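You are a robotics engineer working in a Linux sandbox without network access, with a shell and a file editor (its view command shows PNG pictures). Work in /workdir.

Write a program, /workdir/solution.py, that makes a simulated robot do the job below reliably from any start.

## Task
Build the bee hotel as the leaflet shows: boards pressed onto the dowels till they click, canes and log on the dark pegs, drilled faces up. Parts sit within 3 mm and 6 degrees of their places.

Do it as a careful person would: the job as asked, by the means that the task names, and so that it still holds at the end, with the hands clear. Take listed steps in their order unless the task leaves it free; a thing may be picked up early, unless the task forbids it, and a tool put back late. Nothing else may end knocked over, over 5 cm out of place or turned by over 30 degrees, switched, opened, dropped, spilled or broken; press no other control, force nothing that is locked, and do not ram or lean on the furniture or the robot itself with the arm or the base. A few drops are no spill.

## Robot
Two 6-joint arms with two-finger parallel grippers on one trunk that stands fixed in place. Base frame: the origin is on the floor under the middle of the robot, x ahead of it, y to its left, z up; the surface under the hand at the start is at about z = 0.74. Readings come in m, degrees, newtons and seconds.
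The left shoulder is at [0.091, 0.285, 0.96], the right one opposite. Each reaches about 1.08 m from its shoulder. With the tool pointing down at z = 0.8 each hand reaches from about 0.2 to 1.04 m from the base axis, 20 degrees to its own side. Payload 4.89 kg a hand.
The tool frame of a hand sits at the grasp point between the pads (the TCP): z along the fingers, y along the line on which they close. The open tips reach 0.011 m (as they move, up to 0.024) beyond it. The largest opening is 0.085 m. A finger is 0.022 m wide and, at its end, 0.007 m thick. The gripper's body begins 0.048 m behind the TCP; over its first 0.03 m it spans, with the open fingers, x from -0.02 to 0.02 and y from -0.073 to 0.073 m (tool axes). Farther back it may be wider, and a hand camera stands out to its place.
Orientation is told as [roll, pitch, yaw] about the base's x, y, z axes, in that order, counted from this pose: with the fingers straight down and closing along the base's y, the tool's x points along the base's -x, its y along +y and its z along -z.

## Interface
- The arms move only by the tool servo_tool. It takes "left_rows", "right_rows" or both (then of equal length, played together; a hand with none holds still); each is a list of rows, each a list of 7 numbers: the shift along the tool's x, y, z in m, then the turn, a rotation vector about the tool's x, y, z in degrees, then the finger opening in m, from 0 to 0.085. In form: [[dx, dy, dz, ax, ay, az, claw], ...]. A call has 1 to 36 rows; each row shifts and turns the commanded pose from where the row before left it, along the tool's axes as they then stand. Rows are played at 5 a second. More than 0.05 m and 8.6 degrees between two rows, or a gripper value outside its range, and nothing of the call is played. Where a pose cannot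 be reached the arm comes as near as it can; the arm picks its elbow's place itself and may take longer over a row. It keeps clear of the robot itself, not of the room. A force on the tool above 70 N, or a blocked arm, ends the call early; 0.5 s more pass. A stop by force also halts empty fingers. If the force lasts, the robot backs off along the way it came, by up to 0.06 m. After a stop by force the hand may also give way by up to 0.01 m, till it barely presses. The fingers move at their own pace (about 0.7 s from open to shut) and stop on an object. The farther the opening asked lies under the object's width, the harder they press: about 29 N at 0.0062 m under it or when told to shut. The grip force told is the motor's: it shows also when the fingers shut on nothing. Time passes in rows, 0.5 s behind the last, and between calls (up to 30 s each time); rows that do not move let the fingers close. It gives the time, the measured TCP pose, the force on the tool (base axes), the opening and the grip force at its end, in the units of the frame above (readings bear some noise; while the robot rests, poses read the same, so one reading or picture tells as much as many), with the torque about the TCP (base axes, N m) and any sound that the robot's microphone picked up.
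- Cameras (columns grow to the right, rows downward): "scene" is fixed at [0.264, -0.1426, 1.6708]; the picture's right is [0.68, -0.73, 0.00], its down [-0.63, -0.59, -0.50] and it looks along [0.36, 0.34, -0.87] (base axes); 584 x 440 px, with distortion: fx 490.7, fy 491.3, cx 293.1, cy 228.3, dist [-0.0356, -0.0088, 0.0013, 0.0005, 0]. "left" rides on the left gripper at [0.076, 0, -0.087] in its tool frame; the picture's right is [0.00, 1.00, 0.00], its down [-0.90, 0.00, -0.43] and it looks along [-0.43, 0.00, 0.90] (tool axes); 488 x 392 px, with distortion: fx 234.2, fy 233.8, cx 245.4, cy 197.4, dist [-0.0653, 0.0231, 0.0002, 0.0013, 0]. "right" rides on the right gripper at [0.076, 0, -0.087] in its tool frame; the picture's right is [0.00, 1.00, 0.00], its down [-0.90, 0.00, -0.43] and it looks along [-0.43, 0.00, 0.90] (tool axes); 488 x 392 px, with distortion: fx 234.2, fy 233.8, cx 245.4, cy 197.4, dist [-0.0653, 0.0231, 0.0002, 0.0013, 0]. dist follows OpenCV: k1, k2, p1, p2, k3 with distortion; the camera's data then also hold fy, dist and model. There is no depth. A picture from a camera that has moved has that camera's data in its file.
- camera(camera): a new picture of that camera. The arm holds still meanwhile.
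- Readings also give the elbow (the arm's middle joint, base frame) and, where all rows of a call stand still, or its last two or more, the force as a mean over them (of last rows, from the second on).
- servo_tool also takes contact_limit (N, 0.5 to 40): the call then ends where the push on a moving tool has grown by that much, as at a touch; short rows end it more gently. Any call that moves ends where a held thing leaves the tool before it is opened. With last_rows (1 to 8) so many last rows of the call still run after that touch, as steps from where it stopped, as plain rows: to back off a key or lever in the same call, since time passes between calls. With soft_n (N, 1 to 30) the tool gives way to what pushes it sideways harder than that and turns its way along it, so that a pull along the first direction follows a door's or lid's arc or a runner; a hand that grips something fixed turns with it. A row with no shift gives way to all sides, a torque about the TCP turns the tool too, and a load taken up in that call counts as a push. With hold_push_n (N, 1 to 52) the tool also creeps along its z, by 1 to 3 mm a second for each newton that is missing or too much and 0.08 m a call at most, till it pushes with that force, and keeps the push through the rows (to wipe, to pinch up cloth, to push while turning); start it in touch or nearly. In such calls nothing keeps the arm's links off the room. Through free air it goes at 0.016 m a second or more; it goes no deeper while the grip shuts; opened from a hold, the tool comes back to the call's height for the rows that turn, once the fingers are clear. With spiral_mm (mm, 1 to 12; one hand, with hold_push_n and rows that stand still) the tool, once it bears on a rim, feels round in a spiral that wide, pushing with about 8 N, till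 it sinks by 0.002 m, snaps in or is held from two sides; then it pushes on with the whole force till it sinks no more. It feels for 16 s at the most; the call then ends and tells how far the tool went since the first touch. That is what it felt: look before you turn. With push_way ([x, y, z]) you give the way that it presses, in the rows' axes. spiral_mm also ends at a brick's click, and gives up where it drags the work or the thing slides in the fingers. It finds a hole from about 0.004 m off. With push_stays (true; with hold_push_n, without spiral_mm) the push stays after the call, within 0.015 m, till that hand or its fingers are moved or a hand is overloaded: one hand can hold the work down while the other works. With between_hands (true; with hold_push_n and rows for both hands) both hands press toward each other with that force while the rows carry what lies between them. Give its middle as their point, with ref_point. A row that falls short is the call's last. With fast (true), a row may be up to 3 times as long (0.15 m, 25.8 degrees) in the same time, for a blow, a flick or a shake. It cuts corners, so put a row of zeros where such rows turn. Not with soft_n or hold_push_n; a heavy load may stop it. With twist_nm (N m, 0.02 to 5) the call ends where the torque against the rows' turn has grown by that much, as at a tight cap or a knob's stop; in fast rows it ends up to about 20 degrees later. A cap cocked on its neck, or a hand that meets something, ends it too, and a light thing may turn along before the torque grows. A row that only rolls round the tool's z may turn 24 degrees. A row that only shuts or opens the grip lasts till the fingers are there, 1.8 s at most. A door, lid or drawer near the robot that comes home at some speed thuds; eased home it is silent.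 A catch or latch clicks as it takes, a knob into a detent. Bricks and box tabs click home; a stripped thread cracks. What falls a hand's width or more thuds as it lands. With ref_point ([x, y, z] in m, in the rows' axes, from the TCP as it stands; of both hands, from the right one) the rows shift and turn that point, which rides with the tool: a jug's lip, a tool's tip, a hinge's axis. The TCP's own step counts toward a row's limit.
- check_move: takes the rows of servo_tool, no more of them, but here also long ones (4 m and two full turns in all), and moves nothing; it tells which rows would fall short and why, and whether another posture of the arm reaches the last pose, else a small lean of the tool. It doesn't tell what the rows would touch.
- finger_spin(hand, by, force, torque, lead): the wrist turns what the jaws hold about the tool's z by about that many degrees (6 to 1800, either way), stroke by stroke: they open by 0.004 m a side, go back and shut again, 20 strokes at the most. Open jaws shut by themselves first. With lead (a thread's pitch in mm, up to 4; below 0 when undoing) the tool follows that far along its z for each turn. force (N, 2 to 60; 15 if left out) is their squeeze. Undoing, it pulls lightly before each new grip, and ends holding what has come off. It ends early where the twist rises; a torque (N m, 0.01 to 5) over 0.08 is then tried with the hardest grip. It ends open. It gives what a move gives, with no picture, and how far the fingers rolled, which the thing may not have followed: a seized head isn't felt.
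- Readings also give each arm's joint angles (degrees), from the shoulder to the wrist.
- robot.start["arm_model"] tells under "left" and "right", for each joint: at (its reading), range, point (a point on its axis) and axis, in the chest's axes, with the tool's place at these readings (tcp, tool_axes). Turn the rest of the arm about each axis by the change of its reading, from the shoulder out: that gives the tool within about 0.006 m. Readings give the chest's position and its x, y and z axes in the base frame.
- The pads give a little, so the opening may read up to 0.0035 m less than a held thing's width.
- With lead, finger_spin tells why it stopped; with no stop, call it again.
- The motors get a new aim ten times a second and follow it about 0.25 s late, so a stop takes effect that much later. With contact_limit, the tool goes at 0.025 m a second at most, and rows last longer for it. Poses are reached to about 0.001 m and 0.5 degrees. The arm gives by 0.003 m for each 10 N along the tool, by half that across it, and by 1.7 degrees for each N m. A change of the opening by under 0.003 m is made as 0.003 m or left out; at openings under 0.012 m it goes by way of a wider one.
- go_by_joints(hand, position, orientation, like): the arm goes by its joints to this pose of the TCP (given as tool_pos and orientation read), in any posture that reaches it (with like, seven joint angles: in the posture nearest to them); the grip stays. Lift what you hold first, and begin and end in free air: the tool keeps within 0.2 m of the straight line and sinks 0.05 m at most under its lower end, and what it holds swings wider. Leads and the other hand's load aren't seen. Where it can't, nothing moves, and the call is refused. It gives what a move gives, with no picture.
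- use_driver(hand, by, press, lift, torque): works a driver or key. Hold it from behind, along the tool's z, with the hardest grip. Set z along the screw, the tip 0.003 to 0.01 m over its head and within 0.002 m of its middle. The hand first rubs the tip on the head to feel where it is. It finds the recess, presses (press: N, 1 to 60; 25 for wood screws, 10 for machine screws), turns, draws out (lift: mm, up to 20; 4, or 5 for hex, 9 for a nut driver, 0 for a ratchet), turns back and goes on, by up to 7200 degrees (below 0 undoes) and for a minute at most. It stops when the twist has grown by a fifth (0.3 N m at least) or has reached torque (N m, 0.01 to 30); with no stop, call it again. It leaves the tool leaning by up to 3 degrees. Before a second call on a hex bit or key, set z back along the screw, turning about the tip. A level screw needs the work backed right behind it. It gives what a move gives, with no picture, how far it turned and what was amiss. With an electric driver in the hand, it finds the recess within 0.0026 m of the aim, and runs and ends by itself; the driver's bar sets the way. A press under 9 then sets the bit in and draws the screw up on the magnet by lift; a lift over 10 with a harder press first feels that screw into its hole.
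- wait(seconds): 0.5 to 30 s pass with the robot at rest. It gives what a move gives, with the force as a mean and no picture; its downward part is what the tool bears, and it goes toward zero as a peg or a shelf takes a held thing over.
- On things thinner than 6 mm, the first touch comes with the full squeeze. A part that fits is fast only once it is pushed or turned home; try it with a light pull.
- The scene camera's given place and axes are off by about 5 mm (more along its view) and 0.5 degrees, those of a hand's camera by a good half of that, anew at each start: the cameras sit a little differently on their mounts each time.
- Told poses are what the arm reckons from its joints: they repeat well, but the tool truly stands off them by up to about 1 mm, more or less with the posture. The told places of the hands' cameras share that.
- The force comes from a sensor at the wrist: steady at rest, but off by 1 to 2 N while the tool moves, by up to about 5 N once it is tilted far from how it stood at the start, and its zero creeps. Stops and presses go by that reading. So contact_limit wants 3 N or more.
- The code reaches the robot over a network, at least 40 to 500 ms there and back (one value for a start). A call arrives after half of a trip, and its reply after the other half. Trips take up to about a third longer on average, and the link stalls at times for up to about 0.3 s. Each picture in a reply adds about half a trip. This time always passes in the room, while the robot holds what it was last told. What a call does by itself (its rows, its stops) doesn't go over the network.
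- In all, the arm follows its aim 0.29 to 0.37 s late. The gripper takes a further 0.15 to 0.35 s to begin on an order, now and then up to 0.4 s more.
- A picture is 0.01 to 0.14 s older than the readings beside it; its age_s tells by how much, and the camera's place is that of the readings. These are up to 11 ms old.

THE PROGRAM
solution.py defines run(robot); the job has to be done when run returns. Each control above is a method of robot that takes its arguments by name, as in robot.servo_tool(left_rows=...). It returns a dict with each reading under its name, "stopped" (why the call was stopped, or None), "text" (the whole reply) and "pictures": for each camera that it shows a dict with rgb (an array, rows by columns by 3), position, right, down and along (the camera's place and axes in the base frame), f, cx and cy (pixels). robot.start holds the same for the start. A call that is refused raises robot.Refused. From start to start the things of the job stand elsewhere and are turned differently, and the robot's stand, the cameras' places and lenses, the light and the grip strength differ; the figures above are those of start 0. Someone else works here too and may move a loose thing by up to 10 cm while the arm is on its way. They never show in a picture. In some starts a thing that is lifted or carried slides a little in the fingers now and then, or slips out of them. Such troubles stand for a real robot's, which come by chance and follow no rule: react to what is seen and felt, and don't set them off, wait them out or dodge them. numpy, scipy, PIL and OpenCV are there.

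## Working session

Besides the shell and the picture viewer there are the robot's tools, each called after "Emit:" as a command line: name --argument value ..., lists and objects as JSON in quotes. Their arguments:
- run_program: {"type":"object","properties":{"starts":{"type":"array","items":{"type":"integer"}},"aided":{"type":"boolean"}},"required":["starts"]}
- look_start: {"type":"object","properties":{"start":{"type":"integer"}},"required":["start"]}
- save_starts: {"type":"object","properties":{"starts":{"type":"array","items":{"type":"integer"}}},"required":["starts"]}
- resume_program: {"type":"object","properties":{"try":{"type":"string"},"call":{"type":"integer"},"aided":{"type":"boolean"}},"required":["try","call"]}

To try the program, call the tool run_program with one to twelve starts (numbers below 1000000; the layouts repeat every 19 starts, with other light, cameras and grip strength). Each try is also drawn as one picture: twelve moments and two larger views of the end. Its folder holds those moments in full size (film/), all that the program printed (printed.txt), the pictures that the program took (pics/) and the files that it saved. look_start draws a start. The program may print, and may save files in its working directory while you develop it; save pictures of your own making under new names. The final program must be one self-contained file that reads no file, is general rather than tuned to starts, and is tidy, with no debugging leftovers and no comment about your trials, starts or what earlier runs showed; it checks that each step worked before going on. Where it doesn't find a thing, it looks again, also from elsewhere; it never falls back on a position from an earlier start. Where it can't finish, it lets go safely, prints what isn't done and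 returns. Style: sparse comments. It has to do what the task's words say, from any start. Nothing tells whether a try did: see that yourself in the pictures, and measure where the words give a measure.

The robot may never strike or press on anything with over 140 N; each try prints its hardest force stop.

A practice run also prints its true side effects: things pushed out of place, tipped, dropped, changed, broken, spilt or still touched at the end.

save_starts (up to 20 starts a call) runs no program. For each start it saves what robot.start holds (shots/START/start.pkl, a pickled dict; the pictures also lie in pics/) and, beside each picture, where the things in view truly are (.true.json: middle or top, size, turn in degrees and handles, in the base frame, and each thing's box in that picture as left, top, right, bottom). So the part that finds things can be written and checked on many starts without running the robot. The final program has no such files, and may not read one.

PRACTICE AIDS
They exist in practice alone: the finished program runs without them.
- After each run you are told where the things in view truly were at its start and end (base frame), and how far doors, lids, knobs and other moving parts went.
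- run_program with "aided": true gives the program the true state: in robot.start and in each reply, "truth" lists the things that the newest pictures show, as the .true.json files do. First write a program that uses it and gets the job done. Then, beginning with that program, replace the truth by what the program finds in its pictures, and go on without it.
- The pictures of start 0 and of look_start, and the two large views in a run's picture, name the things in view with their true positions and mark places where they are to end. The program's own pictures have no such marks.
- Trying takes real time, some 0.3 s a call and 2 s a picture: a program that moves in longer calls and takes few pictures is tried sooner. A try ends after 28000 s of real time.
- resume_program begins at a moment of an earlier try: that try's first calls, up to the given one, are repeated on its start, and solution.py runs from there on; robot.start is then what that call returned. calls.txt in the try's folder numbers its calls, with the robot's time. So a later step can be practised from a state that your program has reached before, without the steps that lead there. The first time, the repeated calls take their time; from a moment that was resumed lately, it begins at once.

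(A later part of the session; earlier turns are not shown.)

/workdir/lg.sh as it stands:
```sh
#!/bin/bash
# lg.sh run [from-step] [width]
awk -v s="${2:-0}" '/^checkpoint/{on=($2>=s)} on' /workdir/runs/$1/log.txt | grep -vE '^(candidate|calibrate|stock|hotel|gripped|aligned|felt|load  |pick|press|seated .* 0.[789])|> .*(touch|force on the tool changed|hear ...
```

Emit:
run_program --starts '[57,58,59,60,61,62,63,64,65,66,67,68]' --aided true

```text
start 57: the program ran to its end; ended at 2744 s after 1198 calls; force stops 0; side effects: none; picture: runs/035_start57/film.png
truly, at the start (base frame, m): back board middle [0.677, 0.279, 0.796], turned -78.0 degrees; cross board middle [0.701, 0.496, 0.783], turned -108.0 degrees; cross board middle [0.758, 0.478, 0.783], turned -108.0 degrees; cross board middle [0.815, 0.459, 0.783], turned -108.0 degrees; side board middle [0.723, 0.13, 0.783], turned -85.0 degrees; roof board middle [0.576, 0.649, 0.798], turned -108.0 degrees; side board middle [0.728, 0.07, 0.783], turned -85.0 degrees; roof board middle [0.639, 0.629, 0.798], turned -108.0 degrees; drilled block middle [0.831, 0.256, 0.782], turned -16.0 degrees; drilled block middle [0.516, 0.133, 0.782], turned -164.0 degrees; drilled log middle [0.592, 0.094, 0.782], turned -152.0 degrees; bamboo cane middle [0.617, -0.03, 0.794], turned -99.0 degrees; bamboo cane middle [0.61, -0.078, 0.794], turned -99.0 degrees; bamboo cane middle [0.603, -0.125, 0.794], turned -99.0 degrees; bamboo cane middle [0.665, -0.037, 0.794], turned -99.0 degrees; bamboo cane middle [0.658, -0.085, 0.794], turned -99.0 degrees
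truly, at the end (base frame, m): back board middle [0.673, 0.28, 0.796], turned -78.0 degrees; cross board middle [0.649, 0.275, 0.787], turned -78.0 degrees; cross board middle [0.68, 0.281, 0.787], turned 102.0 degrees; cross board middle [0.591, 0.263, 0.787], turned 102.0 degrees; side board middle [0.624, 0.325, 0.787], turned -78.0 degrees; roof board middle [0.706, 0.328, 0.802], turned 147.0 degrees; side board middle [0.646, 0.219, 0.787], turned -78.0 degrees; roof board middle [0.723, 0.249, 0.802], turned -123.0 degrees; drilled block middle [0.615, 0.292, 0.794], turned 102.0 degrees; drilled block middle [0.625, 0.245, 0.794], turned 102.0 degrees; drilled log middle [0.711, 0.287, 0.795], turned -143.0 degrees; bamboo cane middle [0.704, 0.252, 0.795], turned 6.0 degrees; bamboo cane middle [0.69, 0.318, 0.795], turned -113.0 degrees; bamboo cane middle [0.661, 0.296, 0.795], turned 15.0 degrees; bamboo cane middle [0.669, 0.259, 0.795], turned -146.0 degrees; bamboo cane middle [0.664, 0.278, 0.795], turned -146.0 degrees
part 2: let go on purpose
part 5: let go on purpose
part 6: let go on purpose
part 10: let go on purpose
part 11: let go on purpose
part 13: let go on purpose
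part 17: let go on purpose
The bee hotel is built.

start 58: the program ran to its end; ended at 2598 s after 1301 calls; force stops 0; side effects: none; picture: runs/035_start58/film.png
truly, at the start (base frame, m): back board middle [0.832, 0.268, 0.796], turned 4.0 degrees; cross board middle [0.615, 0.428, 0.783], turned -89.0 degrees; cross board middle [0.675, 0.43, 0.783], turned -89.0 degrees; cross board middle [0.735, 0.431, 0.783], turned -89.0 degrees; side board middle [0.704, 0.107, 0.783], turned -78.0 degrees; roof board middle [0.774, 0.594, 0.798], turned -128.0 degrees; side board middle [0.716, 0.048, 0.783], turned -78.0 degrees; roof board middle [0.826, 0.554, 0.798], turned -128.0 degrees; drilled block middle [0.921, 0.035, 0.782], turned 62.0 degrees; drilled block middle [0.644, -0.031, 0.782], turned -50.0 degrees; drilled log middle [0.669, 0.284, 0.782], turned -135.0 degrees; bamboo cane middle [0.732, -0.034, 0.794], turned -101.0 degrees; bamboo cane middle [0.723, -0.081, 0.794], turned -101.0 degrees; bamboo cane middle [0.713, -0.128, 0.794], turned -101.0 degrees; bamboo cane middle [0.779, -0.043, 0.794], turned -101.0 degrees; bamboo cane middle [0.77, -0.09, 0.794], turned -101.0 degrees
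truly, at the end (base frame, m): back board middle [0.829, 0.298, 0.796], turned -21.0 degrees; cross board middle [0.82, 0.275, 0.787], turned 159.0 degrees; cross board middle [0.831, 0.304, 0.787], turned 159.0 degrees; cross board middle [0.798, 0.219, 0.787], turned 159.0 degrees; side board middle [0.764, 0.281, 0.787], turned 159.0 degrees; roof board middle [0.807, 0.351, 0.802], turned -156.0 degrees; side board middle [0.865, 0.242, 0.787], turned 159.0 degrees; roof board middle [0.881, 0.322, 0.802], turned 114.0 degrees; drilled block middle [0.832, 0.238, 0.794], turned 69.0 degrees; drilled block middle [0.786, 0.255, 0.794], turned -21.0 degrees; drilled log middle [0.842, 0.333, 0.795], turned -66.0 degrees; bamboo cane middle [0.808, 0.296, 0.795], turned -88.0 degrees; bamboo cane middle [0.79, 0.304, 0.795], turned -90.0 degrees; bamboo cane middle [0.826, 0.289, 0.795], turned -89.0 degrees; bamboo cane middle [0.869, 0.308, 0.795], turned -140.0 degrees; bamboo cane middle [0.843, 0.282, 0.795], turned -71.0 degrees
part 4: let go on purpose
part 4: the cane is not felt in its place
part 8: let go on purpose
part 10: let go on purpose
part 11: let go on purpose
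part 14: let go on purpose
part 15: the cane left the left hand
part 15: the cane left the right hand
The bee hotel is built.

start 59: the program ran to its end; ended at 1976 s after 1009 calls; force stops 0; side effects: none; picture: runs/035_start59/film.png
truly, at the start (base frame, m): back board middle [0.819, 0.183, 0.796], turned 102.0 degrees; cross board middle [0.699, 0.377, 0.783], turned -98.0 degrees; cross board middle [0.758, 0.369, 0.783], turned -98.0 degrees; cross board middle [0.818, 0.361, 0.783], turned -98.0 degrees; side board middle [0.73, 0.045, 0.783], turned -91.0 degrees; roof board middle [0.613, 0.543, 0.798], turned -88.0 degrees; side board middle [0.729, -0.015, 0.783], turned -91.0 degrees; roof board middle [0.679, 0.545, 0.798], turned -88.0 degrees; drilled block middle [0.622, 0.165, 0.782], turned -150.0 degrees; drilled block middle [0.815, -0.282, 0.782], turned 160.0 degrees; drilled log middle [0.628, -0.09, 0.782], turned 136.0 degrees; bamboo cane middle [0.695, -0.102, 0.794], turned -91.0 degrees; bamboo cane middle [0.694, -0.15, 0.794], turned -91.0 degrees; bamboo cane middle [0.693, -0.198, 0.794], turned -91.0 degrees; bamboo cane middle [0.743, -0.103, 0.794], turned -91.0 degrees; bamboo cane middle [0.742, -0.151, 0.794], turned -91.0 degrees
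truly, at the end (base frame, m): back board middle [0.827, 0.184, 0.796], turned 101.0 degrees; cross board middle [0.851, 0.189, 0.787], turned 101.0 degrees; cross board middle [0.82, 0.182, 0.787], turned 101.0 degrees; cross board middle [0.91, 0.2, 0.787], turned 101.0 degrees; side board middle [0.875, 0.138, 0.787], turned -79.0 degrees; roof board middle [0.793, 0.136, 0.802], turned 147.0 degrees; side board middle [0.854, 0.244, 0.787], turned -79.0 degrees; roof board middle [0.778, 0.215, 0.802], turned 57.0 degrees; drilled block middle [0.885, 0.171, 0.794], turned -168.0 degrees; drilled block middle [0.876, 0.218, 0.794], turned 101.0 degrees; drilled log middle [0.79, 0.176, 0.795], turned -151.0 degrees; bamboo cane middle [0.843, 0.148, 0.795], turned -129.0 degrees; bamboo cane middle [0.839, 0.167, 0.795], turned -130.0 degrees; bamboo cane middle [0.828, 0.222, 0.795], turned -127.0 degrees; bamboo cane middle [0.836, 0.186, 0.795], turned -130.0 degrees; bamboo cane middle [0.81, 0.147, 0.795], turned -123.0 degrees
part 4: let go on purpose
part 5: let go on purpose
part 6: let go on purpose
part 10: let go on purpose
part 13: let go on purpose
part 16: let go on purpose
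part 17: let go on purpose
The bee hotel is built.

start 60: the program ran to its end; ended at 2656 s after 1278 calls; force stops 0; side effects: none; picture: runs/035_start60/film.png
truly, at the start (base frame, m): back board middle [0.689, 0.326, 0.796], turned 79.0 degrees; cross board middle [0.682, 0.498, 0.783], turned -95.0 degrees; cross board middle [0.742, 0.493, 0.783], turned -95.0 degrees; cross board middle [0.802, 0.487, 0.783], turned -95.0 degrees; side board middle [0.757, 0.168, 0.783], turned -97.0 degrees; roof board middle [0.79, 0.643, 0.798], turned -96.0 degrees; side board middle [0.75, 0.109, 0.783], turned -97.0 degrees; roof board middle [0.856, 0.636, 0.798], turned -96.0 degrees; drilled block middle [0.874, 0.285, 0.782], turned -167.0 degrees; drilled block middle [0.617, 0.094, 0.782], turned -103.0 degrees; drilled log middle [0.556, -0.047, 0.782], turned -127.0 degrees; bamboo cane middle [0.729, -0.028, 0.794], turned -97.0 degrees; bamboo cane middle [0.723, -0.075, 0.794], turned -97.0 degrees; bamboo cane middle [0.718, -0.123, 0.794], turned -97.0 degrees; bamboo cane middle [0.776, -0.033, 0.794], turned -97.0 degrees; bamboo cane middle [0.771, -0.081, 0.794], turned -97.0 degrees
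truly, at the end (base frame, m): back board middle [0.693, 0.322, 0.796], turned 79.0 degrees; cross board middle [0.717, 0.317, 0.787], turned 79.0 degrees; cross board middle [0.687, 0.324, 0.787], turned -101.0 degrees; cross board middle [0.776, 0.306, 0.787], turned -101.0 degrees; side board middle [0.721, 0.262, 0.787], turned -101.0 degrees; roof board middle [0.644, 0.291, 0.802], turned 124.0 degrees; side board middle [0.742, 0.368, 0.787], turned 79.0 degrees; roof board middle [0.66, 0.37, 0.802], turned -147.0 degrees; drilled block middle [0.752, 0.335, 0.794], turned 79.0 degrees; drilled block middle [0.742, 0.288, 0.794], turned -101.0 degrees; drilled log middle [0.656, 0.33, 0.795], turned 145.0 degrees; bamboo cane middle [0.698, 0.302, 0.795], turned -92.0 degrees; bamboo cane middle [0.695, 0.283, 0.795], turned 13.0 degrees; bamboo cane middle [0.702, 0.32, 0.795], turned 11.0 degrees; bamboo cane middle [0.706, 0.339, 0.795], turned 22.0 degrees; bamboo cane middle [0.709, 0.357, 0.795], turned 21.0 degrees
part 1: let go on purpose
part 2: let go on purpose
part 6: let go on purpose
part 10: let go on purpose
part 11: the block is not where it was
part 12: let go on purpose
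part 13: let go on purpose
The bee hotel is built.

start 61: the program ran to its end; ended at 2155 s after 1160 calls; force stops 0; side effects: none; picture: runs/035_start61/film.png
truly, at the start (base frame, m): back board middle [0.627, 0.146, 0.796], turned 150.0 degrees; cross board middle [0.785, 0.373, 0.783], turned -69.0 degrees; cross board middle [0.842, 0.395, 0.783], turned -69.0 degrees; cross board middle [0.898, 0.416, 0.783], turned -69.0 degrees; side board middle [0.811, 0.126, 0.783], turned -83.0 degrees; roof board middle [0.651, 0.569, 0.798], turned -76.0 degrees; side board middle [0.818, 0.067, 0.783], turned -83.0 degrees; roof board middle [0.715, 0.585, 0.798], turned -76.0 degrees; drilled block middle [0.583, -0.154, 0.782], turned 12.0 degrees; drilled block middle [0.808, -0.261, 0.782], turned 110.0 degrees; drilled log middle [1.015, -0.011, 0.782], turned 136.0 degrees; bamboo cane middle [0.68, -0.03, 0.794], turned -105.0 degrees; bamboo cane middle [0.668, -0.077, 0.794], turned -105.0 degrees; bamboo cane middle [0.655, -0.123, 0.794], turned -105.0 degrees; bamboo cane middle [0.726, -0.043, 0.794], turned -105.0 degrees; bamboo cane middle [0.714, -0.089, 0.794], turned -105.0 degrees
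truly, at the end (base frame, m): back board middle [0.641, 0.142, 0.796], turned 151.0 degrees; cross board middle [0.653, 0.163, 0.787], turned -29.0 degrees; cross board middle [0.638, 0.136, 0.787], turned -29.0 degrees; cross board middle [0.682, 0.216, 0.787], turned -29.0 degrees; side board middle [0.613, 0.202, 0.787], turned -29.0 degrees; roof board middle [0.586, 0.124, 0.802], turned 106.0 degrees; side board middle [0.707, 0.15, 0.787], turned -29.0 degrees; roof board middle [0.656, 0.086, 0.802], turned -164.0 degrees; drilled block middle [0.689, 0.177, 0.794], turned 61.0 degrees; drilled block middle [0.646, 0.201, 0.794], turned 61.0 degrees; drilled log middle [0.623, 0.108, 0.795], turned -145.0 degrees; bamboo cane middle [0.612, 0.168, 0.795], turned -83.0 degrees; bamboo cane middle [0.659, 0.104, 0.795], turned -35.0 degrees; bamboo cane middle [0.679, 0.131, 0.795], turned -110.0 degrees; bamboo cane middle [0.646, 0.15, 0.795], turned -93.0 degrees; bamboo cane middle [0.662, 0.14, 0.795], turned -82.0 degrees
part 3: let go on purpose
part 4: let go on purpose
part 8: let go on purpose
part 11: let go on purpose
part 14: let go on purpose
part 16: let go on purpose
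part 17: the roof does not go in
part 17: the roof does not go in
part 17: the roof left the left hand
The bee hotel is built.

start 62: the program ran to its end; ended at 2235 s after 1109 calls; force stops 0; side effects: none; picture: runs/035_start62/film.png
truly, at the start (base frame, m): back board middle [0.766, 0.28, 0.796], turned -88.0 degrees; cross board middle [0.679, 0.437, 0.783], turned -69.0 degrees; cross board middle [0.735, 0.458, 0.783], turned -69.0 degrees; cross board middle [0.791, 0.479, 0.783], turned -69.0 degrees; side board middle [0.703, 0.124, 0.783], turned -78.0 degrees; roof board middle [0.646, 0.661, 0.798], turned -92.0 degrees; side board middle [0.715, 0.065, 0.783], turned -78.0 degrees; roof board middle [0.712, 0.658, 0.798], turned -92.0 degrees; drilled block middle [0.629, 0.243, 0.782], turned 86.0 degrees; drilled block middle [0.612, -0.024, 0.782], turned 6.0 degrees; drilled log middle [0.778, -0.222, 0.782], turned 80.0 degrees; bamboo cane middle [0.737, -0.014, 0.794], turned -105.0 degrees; bamboo cane middle [0.724, -0.06, 0.794], turned -105.0 degrees; bamboo cane middle [0.712, -0.106, 0.794], turned -105.0 degrees; bamboo cane middle [0.783, -0.026, 0.794], turned -105.0 degrees; bamboo cane middle [0.771, -0.073, 0.794], turned -105.0 degrees
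truly, at the end (base frame, m): back board middle [0.761, 0.285, 0.796], turned -88.0 degrees; cross board middle [0.737, 0.284, 0.787], turned 92.0 degrees; cross board middle [0.768, 0.286, 0.787], turned -88.0 degrees; cross board middle [0.677, 0.282, 0.787], turned -88.0 degrees; side board middle [0.721, 0.338, 0.787], turned -88.0 degrees; roof board middle [0.802, 0.327, 0.802], turned 137.0 degrees; side board middle [0.725, 0.23, 0.787], turned 92.0 degrees; roof board middle [0.805, 0.247, 0.802], turned 47.0 degrees; drilled block middle [0.706, 0.308, 0.794], turned 92.0 degrees; drilled block middle [0.708, 0.259, 0.794], turned -88.0 degrees; drilled log middle [0.8, 0.286, 0.795], turned 7.0 degrees; bamboo cane middle [0.753, 0.285, 0.795], turned -125.0 degrees; bamboo cane middle [0.752, 0.304, 0.795], turned -155.0 degrees; bamboo cane middle [0.751, 0.323, 0.795], turned 23.0 degrees; bamboo cane middle [0.787, 0.253, 0.795], turned 175.0 degrees; bamboo cane middle [0.753, 0.266, 0.795], turned -138.0 degrees
part 3: let go on purpose
part 4: let go on purpose
part 5: let go on purpose
part 6: let go on purpose
part 10: let go on purpose
part 13: let go on purpose
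part 15: the cane left the left hand
part 17: let go on purpose
The bee hotel is built.

start 63: the program ran to its end; ended at 1976 s after 1029 calls; force stops 0; side effects: none; picture: runs/035_start63/film.png
truly, at the start (base frame, m): back board middle [0.614, 0.197, 0.796], turned -96.0 degrees; cross board middle [0.653, 0.421, 0.783], turned -82.0 degrees; cross board middle [0.712, 0.43, 0.783], turned -82.0 degrees; cross board middle [0.772, 0.438, 0.783], turned -82.0 degrees; side board middle [0.734, 0.061, 0.783], turned -91.0 degrees; roof board middle [0.648, 0.57, 0.798], turned -92.0 degrees; side board middle [0.734, 0.001, 0.783], turned -91.0 degrees; roof board middle [0.714, 0.567, 0.798], turned -92.0 degrees; drilled block middle [0.567, 0.025, 0.782], turned 93.0 degrees; drilled block middle [0.574, -0.172, 0.782], turned -105.0 degrees; drilled log middle [0.52, -0.095, 0.782], turned 55.0 degrees; bamboo cane middle [0.68, -0.094, 0.794], turned -109.0 degrees; bamboo cane middle [0.664, -0.139, 0.794], turned -109.0 degrees; bamboo cane middle [0.649, -0.184, 0.794], turned -109.0 degrees; bamboo cane middle [0.725, -0.109, 0.794], turned -109.0 degrees; bamboo cane middle [0.71, -0.155, 0.794], turned -109.0 degrees
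truly, at the end (base frame, m): back board middle [0.608, 0.199, 0.796], turned -97.0 degrees; cross board middle [0.583, 0.202, 0.787], turned 83.0 degrees; cross board middle [0.615, 0.198, 0.787], turned 83.0 degrees; cross board middle [0.524, 0.209, 0.787], turned 83.0 degrees; side board middle [0.576, 0.257, 0.787], turned -97.0 degrees; roof board middle [0.655, 0.233, 0.802], turned 128.0 degrees; side board middle [0.563, 0.15, 0.787], turned -97.0 degrees; roof board middle [0.645, 0.154, 0.802], turned 38.0 degrees; drilled block middle [0.551, 0.182, 0.794], turned -7.0 degrees; drilled block middle [0.557, 0.229, 0.794], turned -97.0 degrees; drilled log middle [0.646, 0.194, 0.795], turned 80.0 degrees; bamboo cane middle [0.601, 0.218, 0.795], turned -151.0 degrees; bamboo cane middle [0.599, 0.2, 0.795], turned -175.0 degrees; bamboo cane middle [0.604, 0.238, 0.795], turned 34.0 degrees; bamboo cane middle [0.596, 0.181, 0.795], turned -151.0 degrees; bamboo cane middle [0.594, 0.162, 0.795], turned -30.0 degrees
part 5: let go on purpose
part 8: let go on purpose
part 9: let go on purpose
part 13: the log is not where it was
part 17: let go on purpose
The bee hotel is built.

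start 64: the program ran to its end; ended at 5485 s after 2215 calls; force stops 0; side effects: none; picture: runs/035_start64/film.png
truly, at the start (base frame, m): back board middle [0.626, 0.206, 0.796], turned 0.0 degrees; cross board middle [0.673, 0.429, 0.783], turned -98.0 degrees; cross board middle [0.732, 0.42, 0.783], turned -98.0 degrees; cross board middle [0.791, 0.412, 0.783], turned -98.0 degrees; side board middle [0.829, 0.173, 0.783], turned -66.0 degrees; roof board middle [0.622, 0.575, 0.798], turned -63.0 degrees; side board middle [0.854, 0.118, 0.783], turned -66.0 degrees; roof board middle [0.68, 0.606, 0.798], turned -63.0 degrees; drilled block middle [0.583, -0.06, 0.782], turned -82.0 degrees; drilled block middle [0.556, 0.052, 0.782], turned -160.0 degrees; drilled log middle [0.715, -0.181, 0.782], turned 104.0 degrees; bamboo cane middle [0.718, -0.018, 0.794], turned -72.0 degrees; bamboo cane middle [0.733, -0.064, 0.794], turned -72.0 degrees; bamboo cane middle [0.747, -0.11, 0.794], turned -72.0 degrees; bamboo cane middle [0.764, -0.004, 0.794], turned -72.0 degrees; bamboo cane middle [0.778, -0.049, 0.794], turned -72.0 degrees
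truly, at the end (base frame, m): back board middle [0.624, 0.199, 0.796], turned -1.0 degrees; cross board middle [0.624, 0.174, 0.787], turned -1.0 degrees; cross board middle [0.624, 0.206, 0.787], turned 179.0 degrees; cross board middle [0.623, 0.114, 0.787], turned -1.0 degrees; side board middle [0.569, 0.161, 0.787], turned 179.0 degrees; roof board middle [0.665, 0.24, 0.802], turned 134.0 degrees; side board middle [0.677, 0.159, 0.787], turned -1.0 degrees; roof board middle [0.585, 0.242, 0.802], turned -136.0 degrees; drilled block middle [0.599, 0.145, 0.794], turned 179.0 degrees; drilled block middle [0.646, 0.144, 0.794], turned 179.0 degrees; drilled log middle [0.625, 0.236, 0.795], turned 118.0 degrees; bamboo cane middle [0.605, 0.19, 0.795], turned -52.0 degrees; bamboo cane middle [0.586, 0.19, 0.795], turned -48.0 degrees; bamboo cane middle [0.591, 0.223, 0.795], turned 50.0 degrees; bamboo cane middle [0.624, 0.19, 0.795], turned -62.0 degrees; bamboo cane middle [0.661, 0.189, 0.795], turned -43.0 degrees
part 6: let go on purpose
part 8: let go on purpose
part 10: let go on purpose
part 13: let go on purpose
part 13: the log could not be brought near
part 13: the log could not be brought near
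part 14: let go on purpose
part 17: let go on purpose
The bee hotel is built.

start 65: the program ran to its end; ended at 3014 s after 1331 calls; force stops 0; side effects: none; picture: runs/035_start65/film.png
truly, at the start (base frame, m): back board middle [0.768, 0.287, 0.796], turned -99.0 degrees; cross board middle [0.689, 0.451, 0.783], turned -77.0 degrees; cross board middle [0.748, 0.465, 0.783], turned -77.0 degrees; cross board middle [0.806, 0.478, 0.783], turned -77.0 degrees; side board middle [0.817, 0.121, 0.783], turned -93.0 degrees; roof board middle [0.671, 0.645, 0.798], turned -57.0 degrees; side board middle [0.814, 0.061, 0.783], turned -93.0 degrees; roof board middle [0.727, 0.681, 0.798], turned -57.0 degrees; drilled block middle [0.611, 0.219, 0.782], turned 43.0 degrees; drilled block middle [0.626, -0.048, 0.782], turned 103.0 degrees; drilled log middle [0.669, 0.128, 0.782], turned 170.0 degrees; bamboo cane middle [0.745, -0.032, 0.794], turned -99.0 degrees; bamboo cane middle [0.737, -0.079, 0.794], turned -99.0 degrees; bamboo cane middle [0.73, -0.127, 0.794], turned -99.0 degrees; bamboo cane middle [0.792, -0.04, 0.794], turned -99.0 degrees; bamboo cane middle [0.785, -0.087, 0.794], turned -99.0 degrees
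truly, at the end (base frame, m): back board middle [0.762, 0.288, 0.796], turned -98.0 degrees; cross board middle [0.737, 0.291, 0.787], turned -98.0 degrees; cross board middle [0.678, 0.3, 0.787], turned -98.0 degrees; cross board middle [0.769, 0.287, 0.787], turned -98.0 degrees; side board middle [0.731, 0.347, 0.787], turned -98.0 degrees; roof board middle [0.815, 0.345, 0.787], turned 34.0 degrees; side board middle [0.716, 0.24, 0.787], turned -98.0 degrees; roof board middle [0.727, 0.681, 0.798], turned -57.0 degrees; drilled block middle [0.711, 0.32, 0.794], turned 82.0 degrees; drilled block middle [0.705, 0.272, 0.794], turned 172.0 degrees; drilled log middle [0.797, 0.282, 0.795], turned 129.0 degrees; bamboo cane middle [0.756, 0.308, 0.795], turned 13.0 degrees; bamboo cane middle [0.758, 0.327, 0.795], turned 22.0 degrees; bamboo cane middle [0.752, 0.289, 0.795], turned 15.0 degrees; bamboo cane middle [0.75, 0.27, 0.795], turned 34.0 degrees; bamboo cane middle [0.748, 0.251, 0.795], turned -6.0 degrees
part 9: let go on purpose
part 10: let go on purpose
part 13: let go on purpose
part 13: the left hand met something on its way down
part 16: let go on purpose
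part 16: the roof has not followed the fingers
part 16: the roof has not followed the fingers
part 16: the roof has not followed the fingers
part 16: the roof has not followed the fingers
part 16: the roof has not followed the fingers
part 16: the roof has not followed the fingers
part 16: the roof has not followed the fingers
Traceback (most recent call last):
  File "solution.py", line 1705, in run
    job.build()
    ~~~~~~~~~^^
  File "solution.py", line 1687, in build
    self.carry_out(step)
    ~~~~~~~~~~~~~~^^^^^^
  File "solution.py", line 1680, in carry_out
    raise trouble
  File "solution.py", line 1666, in carry_out
    self.fetch(step)
    ~~~~~~~~~~^^^^^^
  File "solution.py", line 1469, in fetch
    self.draw_out((fallen + things)[0])
    ~~~~~~~~~~~~~^^^^^^^^^^^^^^^^^^^^^^
  File "solution.py", line 1436, in draw_out
    raise Trouble(f"the {thing.kind} has not followed the fingers")
<run_path>.Trouble: the roof has not followed the fingers
Stopped: the roof has not followed the fingers. Not built in: roof, roof

start 66: the program ran to its end; ended at 2278 s after 1056 calls; force stops 0; side effects: none; picture: runs/035_start66/film.png
truly, at the start (base frame, m): back board middle [0.812, 0.305, 0.796], turned 112.0 degrees; cross board middle [0.637, 0.474, 0.783], turned -88.0 degrees; cross board middle [0.697, 0.477, 0.783], turned -88.0 degrees; cross board middle [0.757, 0.479, 0.783], turned -88.0 degrees; side board middle [0.784, 0.13, 0.783], turned -97.0 degrees; roof board middle [0.689, 0.63, 0.798], turned -64.0 degrees; side board middle [0.776, 0.07, 0.783], turned -97.0 degrees; roof board middle [0.749, 0.658, 0.798], turned -64.0 degrees; drilled block middle [0.598, 0.302, 0.782], turned -54.0 degrees; drilled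 block middle [0.916, -0.171, 0.782], turned -171.0 degrees; drilled log middle [0.593, -0.028, 0.782], turned -111.0 degrees; bamboo cane middle [0.78, 0.009, 0.794], turned -91.0 degrees; bamboo cane middle [0.78, -0.039, 0.794], turned -91.0 degrees; bamboo cane middle [0.779, -0.087, 0.794], turned -91.0 degrees; bamboo cane middle [0.828, 0.008, 0.794], turned -91.0 degrees; bamboo cane middle [0.828, -0.04, 0.794], turned -91.0 degrees
truly, at the end (base frame, m): back board middle [0.816, 0.306, 0.796], turned 112.0 degrees; cross board middle [0.839, 0.315, 0.787], turned 112.0 degrees; cross board middle [0.81, 0.303, 0.787], turned 112.0 degrees; side board middle [0.872, 0.27, 0.787], turned -68.0 degrees; roof board middle [0.689, 0.63, 0.798], turned -64.0 degrees; side board middle [0.832, 0.371, 0.787], turned -68.0 degrees; roof board middle [0.749, 0.658, 0.798], turned -64.0 degrees; drilled block middle [0.875, 0.303, 0.794], turned -68.0 degrees; drilled block middle [0.858, 0.348, 0.794], turned 22.0 degrees; drilled log middle [0.208, -0.106, 0.068], turned 75.0 degrees; bamboo cane middle [0.838, 0.274, 0.795], turned -137.0 degrees; bamboo cane middle [0.831, 0.292, 0.795], turned -122.0 degrees; bamboo cane middle [0.818, 0.327, 0.795], turned -149.0 degrees; bamboo cane middle [0.824, 0.309, 0.795], turned 179.0 degrees; bamboo cane middle [0.828, -0.04, 0.794], turned -91.0 degrees; bamboo cane middle [0.81, 0.344, 0.795], turned -135.0 degrees
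part 3: let go on purpose
part 4: let go on purpose
part 8: let go on purpose
part 12: let go on purpose
part 13: no log is to be seen
part 13: no log is to be seen
part 13: no log is to be seen
part 13: no log is to be seen
part 13: no log is to be seen
part 13: no log is to be seen
part 13: no log is to be seen
part 13: no log is to be seen
Traceback (most recent call last):
  File "solution.py", line 1705, in run
    job.build()
    ~~~~~~~~~^^
  File "solution.py", line 1687, in build
    self.carry_out(step)
    ~~~~~~~~~~~~~~^^^^^^
  File "solution.py", line 1680, in carry_out
    raise trouble
  File "solution.py", line 1666, in carry_out
    self.fetch(step)
    ~~~~~~~~~~^^^^^^
  File "solution.py", line 1464, in fetch
    raise Trouble(f"no {step.kind} is to be seen")
<run_path>.Trouble: no log is to be seen
Stopped: no log is to be seen. Not built in: log, cane, cane, roof, roof

start 67: the program ran to its end; ended at 2131 s after 1101 calls; force stops 0; side effects: none; picture: runs/035_start67/film.png
truly, at the start (base frame, m): back board middle [0.677, 0.209, 0.796], turned 106.0 degrees; cross board middle [0.673, 0.413, 0.783], turned -97.0 degrees; cross board middle [0.733, 0.406, 0.783], turned -97.0 degrees; cross board middle [0.792, 0.399, 0.783], turned -97.0 degrees; side board middle [0.75, 0.061, 0.783], turned -87.0 degrees; roof board middle [0.683, 0.587, 0.798], turned -125.0 degrees; side board middle [0.753, 0.001, 0.783], turned -87.0 degrees; roof board middle [0.737, 0.549, 0.798], turned -125.0 degrees; drilled block middle [0.537, 0.027, 0.782], turned 155.0 degrees; drilled block middle [0.802, -0.218, 0.782], turned 73.0 degrees; drilled log middle [0.612, -0.07, 0.782], turned -96.0 degrees; bamboo cane middle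 [0.704, -0.057, 0.794], turned -90.0 degrees; bamboo cane middle [0.704, -0.105, 0.794], turned -90.0 degrees; bamboo cane middle [0.704, -0.153, 0.794], turned -90.0 degrees; bamboo cane middle [0.752, -0.057, 0.794], turned -90.0 degrees; bamboo cane middle [0.752, -0.105, 0.794], turned -90.0 degrees
truly, at the end (base frame, m): back board middle [0.68, 0.208, 0.796], turned 106.0 degrees; cross board middle [0.704, 0.215, 0.787], turned 106.0 degrees; cross board middle [0.673, 0.207, 0.787], turned 106.0 degrees; side board middle [0.732, 0.167, 0.787], turned -74.0 degrees; roof board middle [0.629, 0.235, 0.802], turned -119.0 degrees; side board middle [0.703, 0.271, 0.787], turned 106.0 degrees; roof board middle [0.65, 0.159, 0.802], turned 151.0 degrees; drilled block middle [0.739, 0.2, 0.794], turned -164.0 degrees; drilled block middle [0.726, 0.245, 0.794], turned 106.0 degrees; drilled log middle [0.644, 0.198, 0.795], turned -50.0 degrees; bamboo cane middle [0.694, 0.192, 0.795], turned -142.0 degrees; bamboo cane middle [0.699, 0.174, 0.795], turned -128.0 degrees; bamboo cane middle [0.684, 0.229, 0.795], turned -129.0 degrees; bamboo cane middle [0.689, 0.211, 0.795], turned -129.0 degrees; bamboo cane middle [0.678, 0.247, 0.795], turned -123.0 degrees; bamboo cane middle [0.648, 0.234, 0.795], turned 27.0 degrees
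part 8: let go on purpose
part 10: let go on purpose
part 14: let go on purpose
part 16: let go on purpose
part 17: no roof is to be seen
The bee hotel is built.

start 68: the program ran to its end; ended at 2226 s after 1039 calls; force stops 0; side effects: none; picture: runs/035_start68/film.png
truly, at the start (base frame, m): back board middle [0.813, 0.237, 0.796], turned 82.0 degrees; cross board middle [0.661, 0.438, 0.783], turned -89.0 degrees; cross board middle [0.721, 0.438, 0.783], turned -89.0 degrees; cross board middle [0.781, 0.439, 0.783], turned -89.0 degrees; side board middle [0.964, 0.091, 0.783], turned -104.0 degrees; roof board middle [0.755, 0.574, 0.798], turned -93.0 degrees; side board middle [0.95, 0.033, 0.783], turned -104.0 degrees; roof board middle [0.821, 0.571, 0.798], turned -93.0 degrees; drilled block middle [0.66, 0.197, 0.782], turned -73.0 degrees; drilled block middle [0.747, 0.07, 0.782], turned -147.0 degrees; drilled log middle [0.661, -0.057, 0.782], turned 125.0 degrees; bamboo cane middle [0.779, -0.131, 0.794], turned -67.0 degrees; bamboo cane middle [0.798, -0.175, 0.794], turned -67.0 degrees; bamboo cane middle [0.817, -0.219, 0.794], turned -67.0 degrees; bamboo cane middle [0.823, -0.112, 0.794], turned -67.0 degrees; bamboo cane middle [0.842, -0.156, 0.794], turned -67.0 degrees
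truly, at the end (base frame, m): back board middle [0.813, 0.237, 0.796], turned 82.0 degrees; cross board middle [0.837, 0.234, 0.787], turned -98.0 degrees; cross board middle [0.806, 0.238, 0.787], turned -98.0 degrees; cross board middle [0.897, 0.225, 0.787], turned 82.0 degrees; side board middle [0.844, 0.178, 0.787], turned 82.0 degrees; roof board middle [0.755, 0.574, 0.798], turned -93.0 degrees; side board middle [0.829, -0.293, 0.746], turned -64.0 degrees; roof board middle [0.821, 0.571, 0.798], turned -93.0 degrees; drilled block middle [0.66, 0.197, 0.782], turned -73.0 degrees; drilled block middle [0.747, 0.069, 0.782], turned -147.0 degrees; drilled log middle [0.661, -0.057, 0.782], turned 125.0 degrees; bamboo cane middle [0.82, 0.217, 0.795], turned 59.0 degrees; bamboo cane middle [0.822, 0.236, 0.795], turned 14.0 degrees; bamboo cane middle [0.825, 0.254, 0.795], turned -138.0 degrees; bamboo cane middle [0.821, -0.116, 0.794], turned -76.0 degrees; bamboo cane middle [0.827, 0.273, 0.795], turned 75.0 degrees
part 3: let go on purpose
part 4: the cane left the right hand
part 4: the cane left the left hand
part 8: let go on purpose
part 10: let go on purpose
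part 10: the right hand did not get hold of the side
part 10: the right hand did not get hold of the side
part 10: the right hand met something on its way down
part 10: the right hand met something on its way down
part 10: the right hand did not get hold of the side
part 10: the right hand met something on its way down
part 10: the right hand met something on its way down
Traceback (most recent call last):
  File "solution.py", line 1705, in run
    job.build()
    ~~~~~~~~~^^
  File "solution.py", line 1687, in build
    self.carry_out(step)
    ~~~~~~~~~~~~~~^^^^^^
  File "solution.py", line 1680, in carry_out
    raise trouble
  File "solution.py", line 1666, in carry_out
    self.fetch(step)
    ~~~~~~~~~~^^^^^^
  File "solution.py", line 1472, in fetch
    self.pick(grasps[0])
    ~~~~~~~~~^^^^^^^^^^^
  File "solution.py", line 1310, in pick
    arm.lower(T @ pose((0, 0, -0.03)))
    ~~~~~~~~~^^^^^^^^^^^^^^^^^^^^^^^^^
  File "solution.py", line 968, in lower
    raise Trouble(f"the {self.name} hand met something on its way down")
<run_path>.Trouble: the right hand met something on its way down
Stopped: the right hand met something on its way down. Not built in: side, block, block, log, cane, cane, roof, roof
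```

```bash
cd /workdir; python3 summ.py 035 | cut -c1-900; ./lg.sh 035_start68 9 190 | head -70
```

```text
035_start57 n=16 {'pick': (0.882, 12), 'load': (0.783, 10), 'hotel': (0.781, 10), 'seated': (0.285, 4)} 
    -1:find, 1:THUD, 1:!let go on purpose, 1:relay, 4:THUD, 4:!let go on purpose, 4:relay, 5:THUD, 5:!let go on purpose, 5:relay, 5:relay, 9:!let go on purpose, 9:relay, 9:relay, 9:relay, 10:THUD, 10:!let go on purpose, 10:relay, 10:relay, 12:THUD, 12:!let go on purpose, 12:relay, 16:!let go on purpose
035_start58 n=16 {'pick': (0.875, 14), 'load': (0.805, 11), 'hotel': (0.274, 9), 'seated': (0.292, 3)} 
    -1:find, 3:THUD, 3:!let go on purpose, 3:!the cane is not felt in its place, 4:relay, 7:THUD, 7:!let go on purpose, 7:relay, 7:relay, 7:relay, 9:THUD, 9:!let go on purpose, 9:relay, 9:relay, 9:relay, 9:relay, 9:find, 10:!let go on purpose, 11:relay, 13:!let go on purpose, 13:relay, 14:!the cane left the left hand, 14:!the cane left the right hand, 14:relay, 14:relay
035_start59 n=16 {'pick': (0.855, 12), 'load': (0.824, 7), 'hotel': (0.759, 13), 'seated': (0.0, 15)} 
    -1:find, 3:relay, 3:THUD, 3:!let go on purpose, 4:relay, 4:THUD, 4:!let go on purpose, 5:THUD, 5:!let go on purpose, 9:THUD, 9:!let go on purpose, 11:relay, 12:THUD, 12:!let go on purpose, 12:find, 13:relay, 14:relay, 15:THUD, 15:!let go on purpose, 16:!let go on purpose
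035_start60 n=16 {'pick': (0.346, 10), 'load': (0.499, 1), 'hotel': (0.801, 12), 'seated': (0.302, 1)} 
    -1:find, 0:THUD, 0:!let go on purpose, 1:THUD, 1:!let go on purpose, 1:relay, 1:relay, 5:THUD, 5:!let go on purpose, 5:relay, 5:relay, 7:z-3, 9:!let go on purpose, 9:relay, 9:relay, 10:!the block is not where it was, 11:!let go on purpose, 11:relay, 11:relay, 12:THUD, 12:!let go on purpose, 12:relay, 13:relay, 13:SLID, 13:SLID, 14:relay
035_start61 n=16 {'pick': (0.89, 14), 'load': (0.76, 12), 'hotel': (0.754, 16), 'seated': (0.155, 7)} 
    -1:find, 2:THUD, 2:!let go on purpose, 3:THUD, 3:!let go on purpose, 3:relay, 3:relay, 7:!let go on purpose, 7:z-15, 7:SLID, 7:SLID, 7:z4, 10:!let go on purpose, 11:relay, 12:relay, 13:!let go on purpose, 15:THUD, 15:!let go on purpose, 15:SLID, 15:z-4, 16:relay, 16:sp15>13, 16:!the roof does not go in, 16:relay, 16:sp14>13, 16:!the roof does not go in, 16:relay, 16:!the roof left the left hand, 16:relay
035_start62 n=16 {'pick': (0.838, 9), 'load': (0.687, 13), 'hotel': (0.695, 12), 'seated': (0.329, 5)} 
    -1:find, 2:THUD, 2:!let go on purpose, 3:THUD, 3:!let go on purpose, 4:relay, 4:THUD, 4:!let go on purpose, 4:relay, 5:THUD, 5:!let go on purpose, 9:!let go on purpose, 9:sp13>2, 12:relay, 12:THUD, 12:!let go on purpose, 12:relay, 13:relay, 14:relay, 14:THUD, 14:!the cane left the left hand, 14:relay, 16:!let go on purpose
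035_start63 n=16 {'pick': (0.386, 12), 'load': (0.602, 16), 'hotel': (0.757, 12), 'seated': (0.358, 4)} 
    -1:find, 1:SLID, 4:THUD, 4:!let go on purpose, 4:relay, 4:relay, 7:!let go on purpose, 8:!let go on purpose, 12:!the log is not where it was, 13:relay, 14:relay, 16:THUD, 16:!let go on purpose, 16:relay, 16:relay
035_start64 n=16 {'pick': (0.813, 8), 'load': (0.731, 12), 'hotel': (0.785, 12), 'seated': (0.327, 13)} 
    -1:find, 5:!let go on purpose, 7:THUD, 7:!let go on purpose, 7:relay, 7:relay, 9:!let go on purpose, 12:THUD, 12:!let go on purpose, 12:relay, 12:relay, 12:relay, 12:relay, 12:relay, 12:relay, 12:relay, 12:relay, 12:relay, 12:relay, 12:relay, 12:relay, 12:relay, 12:relay, 12:relay, 12:relay, 12:!the log could not be brought near, 12:relay, 12:relay, 12:relay, 12:relay, 12:relay, 12:relay, 12:relay, 12:relay, 12:relay, 12:relay, 12:relay, 12:relay, 12:relay, 12:relay, 12:relay, 12:relay, 12:!the log could not be brought near, 12:relay, 12:relay, 12:relay, 12:relay, 12:relay, 12:relay, 12:relay, 12:relay, 12:relay, 13:!let go on purpose, 13:relay, 14:relay, 16:THUD, 16:!let go on purpose
035_start65 n=15 {'pick': (0.839, 8), 'load': (0.777, 12), 'hotel': (0.732, 12), 'seated': (0.262, 12)} 
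    -1:find, 4:relay, 8:THUD, 8:!let go on purpose, 8:relay, 8:relay, 9:THUD, 9:!let go on purpose, 9:relay, 12:!let go on purpose, 12:!the left hand met something on its way down, 12:relay, 12:relay, 13:relay, 14:relay, 15:THUD, 15:!let go on purpose, 15:!the roof has not followed the fingers, 15:!the roof has not followed the fingers, 15:!the roof has not followed the fingers, 15:!the roof has not followed the fingers, 15:!the roof has not followed the fingers, 15:!the roof has not followed the fingers, 15:!the roof has not followed the fingers
035_start66 n=12 {'pick': (0.889, 4), 'load': (0.76, 3), 'hotel': (0.774, 8), 'seated': (0.733, 9)} 
    -1:find, 2:!let go on purpose, 3:relay, 3:THUD, 3:!let go on purpose, 4:relay, 7:THUD, 7:!let go on purpose, 11:relay, 11:THUD, 11:!let go on purpose, 11:find, 11:relay, 12:!no log is to be seen, 12:find, 12:!no log is to be seen, 12:find, 12:!no log is to be seen, 12:find, 12:!no log is to be seen, 12:find, 12:!no log is to be seen, 12:find, 12:!no log is to be seen, 12:find, 12:!no log is to be seen, 12:find, 12:!no log is to be seen
035_start67 n=16 {'pick': (0.888, 12), 'load': (0.797, 5), 'hotel': (0.826, 12), 'seated': (0.86, 8)} 
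    -1:find, 7:THUD, 7:!let go on purpose, 9:THUD, 9:!let go on purpose, 9:relay, 9:relay, 11:relay, 13:relay, 13:THUD, 13:!let go on purpose, 13:relay, 14:relay, 15:THUD, 15:!let go on purpose, 15:find, 15:SLID, 15:SLID, 16:!no roof is to be seen, 16:find, 16:relay
035_start68 n=9 {'pick': (0.909, 0), 'load': (0.751, 7), 'hotel': (0.823, 1), 'seated': (0.402, 7)} 
    -1:find, 0:relay, 1:relay, 1:z4, 2:!let go on purpose, 2:relay, 3:relay, 3:THUD, 3:!the cane left the right hand, 3:!the cane left the left hand, 4:relay, 7:THUD, 7:!let go on purpose, 7:relay, 7:relay, 7:relay, 7:z-6, 8:relay, 9:relay, 9:!let go on purpose, 9:find, 9:!the right hand did not get hold of the side, 9:!the right hand did not get hold of the side, 9:!the right hand met something on its way down, 9:!the right hand met something on its way down, 9:!the right hand did not get hold of the side, 9:!the right hand met something on its way down, 9:!the right hand met something on its way down
checkpoint 9 call 691 side cpu 201
grasp left side [938.0 36.8 811.1 | 0.00 -30.00 -13.98] 12 1.678
set_down [840.0 90.0 740.0 | 0.00 0.00 80.00] [837.9 78.4 802.6 | 0.00 -30.10 80.00]
DROPPED side [779.9 45.7 934.2 | -177.70 24.40 -173.80]
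TROUBLE let go on purpose
stray side [877.4 -89.1 759.7 | 100.75 0.39 110.06] 0.922 true [ 0.2 -0.1  0.4] tilt 101
examine side [877.2 -88.7 759.6 | 100.78 0.72 109.93] 0.885 [1.31 0.  ] tilt 100.784 tint 0.954 True true [-0.1 -0.   0.5] tilt 101
stray side [877.4 -89.1 759.6 | 100.73 0.40 110.07] 0.917 true [ 0.2 -0.   0.3] tilt 101
examine cane [880.2 -75.0 748.6 | 0.00 -85.16 108.39] 0.482 [ 0. -0.] tilt 85.164 tint 0.013 False 
find_hotel [0.82, 0.35, 0.29, 0.28, 0.27, 0.82]
ledges [(np.float64(0.12), 'right', 30), (np.float64(0.14), 'right', 60), (np.float64(0.17), 'right', 60), (np.float64(0.19), 'left', -60), (np.float64(0.22), 'left', -60), (np.float64(0.24)
slide right [900.4 -77.2 780.7 | 180.00 25.00 180.00] [960.0 -132.0 780.7 | 180.00 25.00 180.00] 3.746
slid [959.2 -130.0 777.9 | 179.70 25.20 -179.80] [-2.3  4.8  8.9]
examine side [926.3 -143.6 746.0 | 90.00 0.00 112.61] 0.993 [ 0.21 -0.  ] tilt 90.0 tint 0.938 True true [-0.  -0.   0.4] tilt 90
slide right [953.6 -138.8 773.5 | -180.00 25.00 -120.00] [797.0 -320.7 773.5 | -180.00 25.00 -120.00] 2.146
slid [798.6 -320.3 777.7 | -179.40 25.10 -120.00] [4.6 2.8 8.3]
examine side [783.7 -311.5 746.0 | 90.00 -0.00 114.63] 0.871 [ 0. -0.] tilt 90.0 tint 0.879 True true [-0.2 -0.   0.4] tilt 90
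grasp right side [811.8 -288.7 761.7 | 0.00 -30.00 -65.37] 70 11.841
TROUBLE the right hand did not get hold of the side
stray side [787.6 -311.4 746.6 | -90.00 -0.02 -63.92] 0.868 true [-0.1  0.6 -0.1] tilt 90
examine side [787.4 -310.9 746.0 | -90.00 0.00 -64.17] 0.889 [ 0.11 -0.  ] tilt 90.0 tint 0.886 True true [ 0.3  0.  -0.1] tilt 90
stray side [787.6 -311.4 746.5 | -89.96 -0.03 -63.93] 0.867 true [-0.1  0.6 -0.1] tilt 90
examine cane [857.6 -101.7 761.6 | 48.22 -90.00 0.00] 0.883 [-0.  0.] tilt 90.0 tint 0.886 True true [32.4 17.8 -7.4] tilt 0
stray cane [801.3 -164.6 760.1 | 89.32 0.01 137.91] 0.942 true [18.  33.3  7.2] tilt 0
grasp right side [815.0 -287.5 761.7 | -0.00 30.00 115.83] 70 12.073
TROUBLE the right hand did not get hold of the side
stray side [854.3 -278.3 746.6 | 89.69 -0.03 -62.37] 0.924 true [-0.6 -0.7  0. ] tilt 90
examine side [792.0 -310.4 746.0 | 90.00 -0.00 117.36] 0.88 [-0.    0.01] tilt 90.0 tint 0.894 True true [ 0.3 -0.   0.1] tilt 90
stray side [854.3 -278.3 746.6 | 89.71 -0.03 -62.37] 0.922 true [-0.6 -0.7  0. ] tilt 90
grasp right side [827.2 -302.3 761.7 | 0.00 30.00 -62.64] 70 12.283
TROUBLE the right hand met something on its way down
stray side [792.3 -310.7 747.0 | 90.29 -0.04 117.63] 0.922 true [ 0.5 -0.8 -0. ] tilt 90
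examine side [792.1 -310.4 746.0 | 90.00 -0.00 117.40] 0.875 [ 0.07 -0.  ] tilt 90.0 tint 0.9 True true [ 0.3 -0.  -0. ] tilt 90
stray side [854.3 -278.2 746.6 | 89.71 0.04 -62.38] 0.913 true [-0.5 -0.8  0. ] tilt 90
grasp right side [827.3 -302.3 761.7 | -0.00 -30.00 117.40] 70 13.126
TROUBLE the right hand met something on its way down
stray side [855.5 -278.0 746.6 | 89.53 0.04 -62.44] 0.911 true [ 0.  -0.9 -0.5] tilt 90
examine side [793.4 -309.7 746.0 | 90.00 -0.00 117.17] 0.881 [-0.    0.12] tilt 90.0 tint 0.901 True true [-0.5 -0.   0.2] tilt 90
stray side [793.5 -310.4 747.2 | 90.48 -0.07 117.56] 0.911 true [-0.  -1.   0.6] tilt 90
grasp right side [824.6 -293.7 757.1 | 0.00 0.00 -62.83] 70 13.249
TROUBLE the right hand did not get hold of the side
stray side [797.1 -309.7 747.3 | 90.39 -0.15 117.64] 0.918 true [ 0.4 -1.1  0.1] tilt 90
examine side [797.0 -309.2 746.0 | 90.00 -0.00 117.34] 0.89 [ 0.1 -0. ] tilt 90.0 tint 0.903 True true [ 0.1 -0.  -0. ] tilt 90
stray side [797.1 -309.7 747.3 | 90.39 -0.15 117.65] 0.912 true [ 0.4 -1.1  0.1] tilt 90
grasp right side [828.0 -293.1 757.1 | -0.00 -0.00 117.34] 70 13.717
TROUBLE the right hand met something on its way down
stray side [798.1 -309.4 747.1 | 90.19 -0.01 117.77] 0.917 true [ 0.1 -1.   0. ] tilt 90
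examine side [797.9 -309.0 746.0 | 90.00 -0.00 117.65] 0.89 [0.01 0.  ] tilt 90.0 tint 0.904 True true [-0.3 -0.  -0. ] tilt 90
stray side [798.1 -309.4 747.0 | 90.19 -0.00 117.77] 0.917 true [ 0.1 -0.9  0. ] tilt 90
grasp right side [850.7 -334.4 761.7 | -0.00 30.00 -62.35] 70 13.418
TROUBLE the right hand met something on its way down
Traceback (most recent call last):
  File "solution.py", line 1705, in run
    job.build()
    ~~~~~~~~~^^
  File "solution.py", line 1687, in build
    self.carry_out(step)
    ~~~~~~~~~~~~~~^^^^^^
  File "solution.py", line 1680, in carry_out
    raise trouble
  File "solution.py", line 1666, in carry_out
    self.fetch(step)
    ~~~~~~~~~~^^^^^^
  File "solution.py", line 1472, in fetch
    self.pick(grasps[0])
    ~~~~~~~~~^^^^^^^^^^^
  File "solution.py", line 1310, in pick
    arm.lower(T @ pose((0, 0, -0.03)))
    ~~~~~~~~~^^^^^^^^^^^^^^^^^^^^^^^^^
  File "solution.py", line 968, in lower
```

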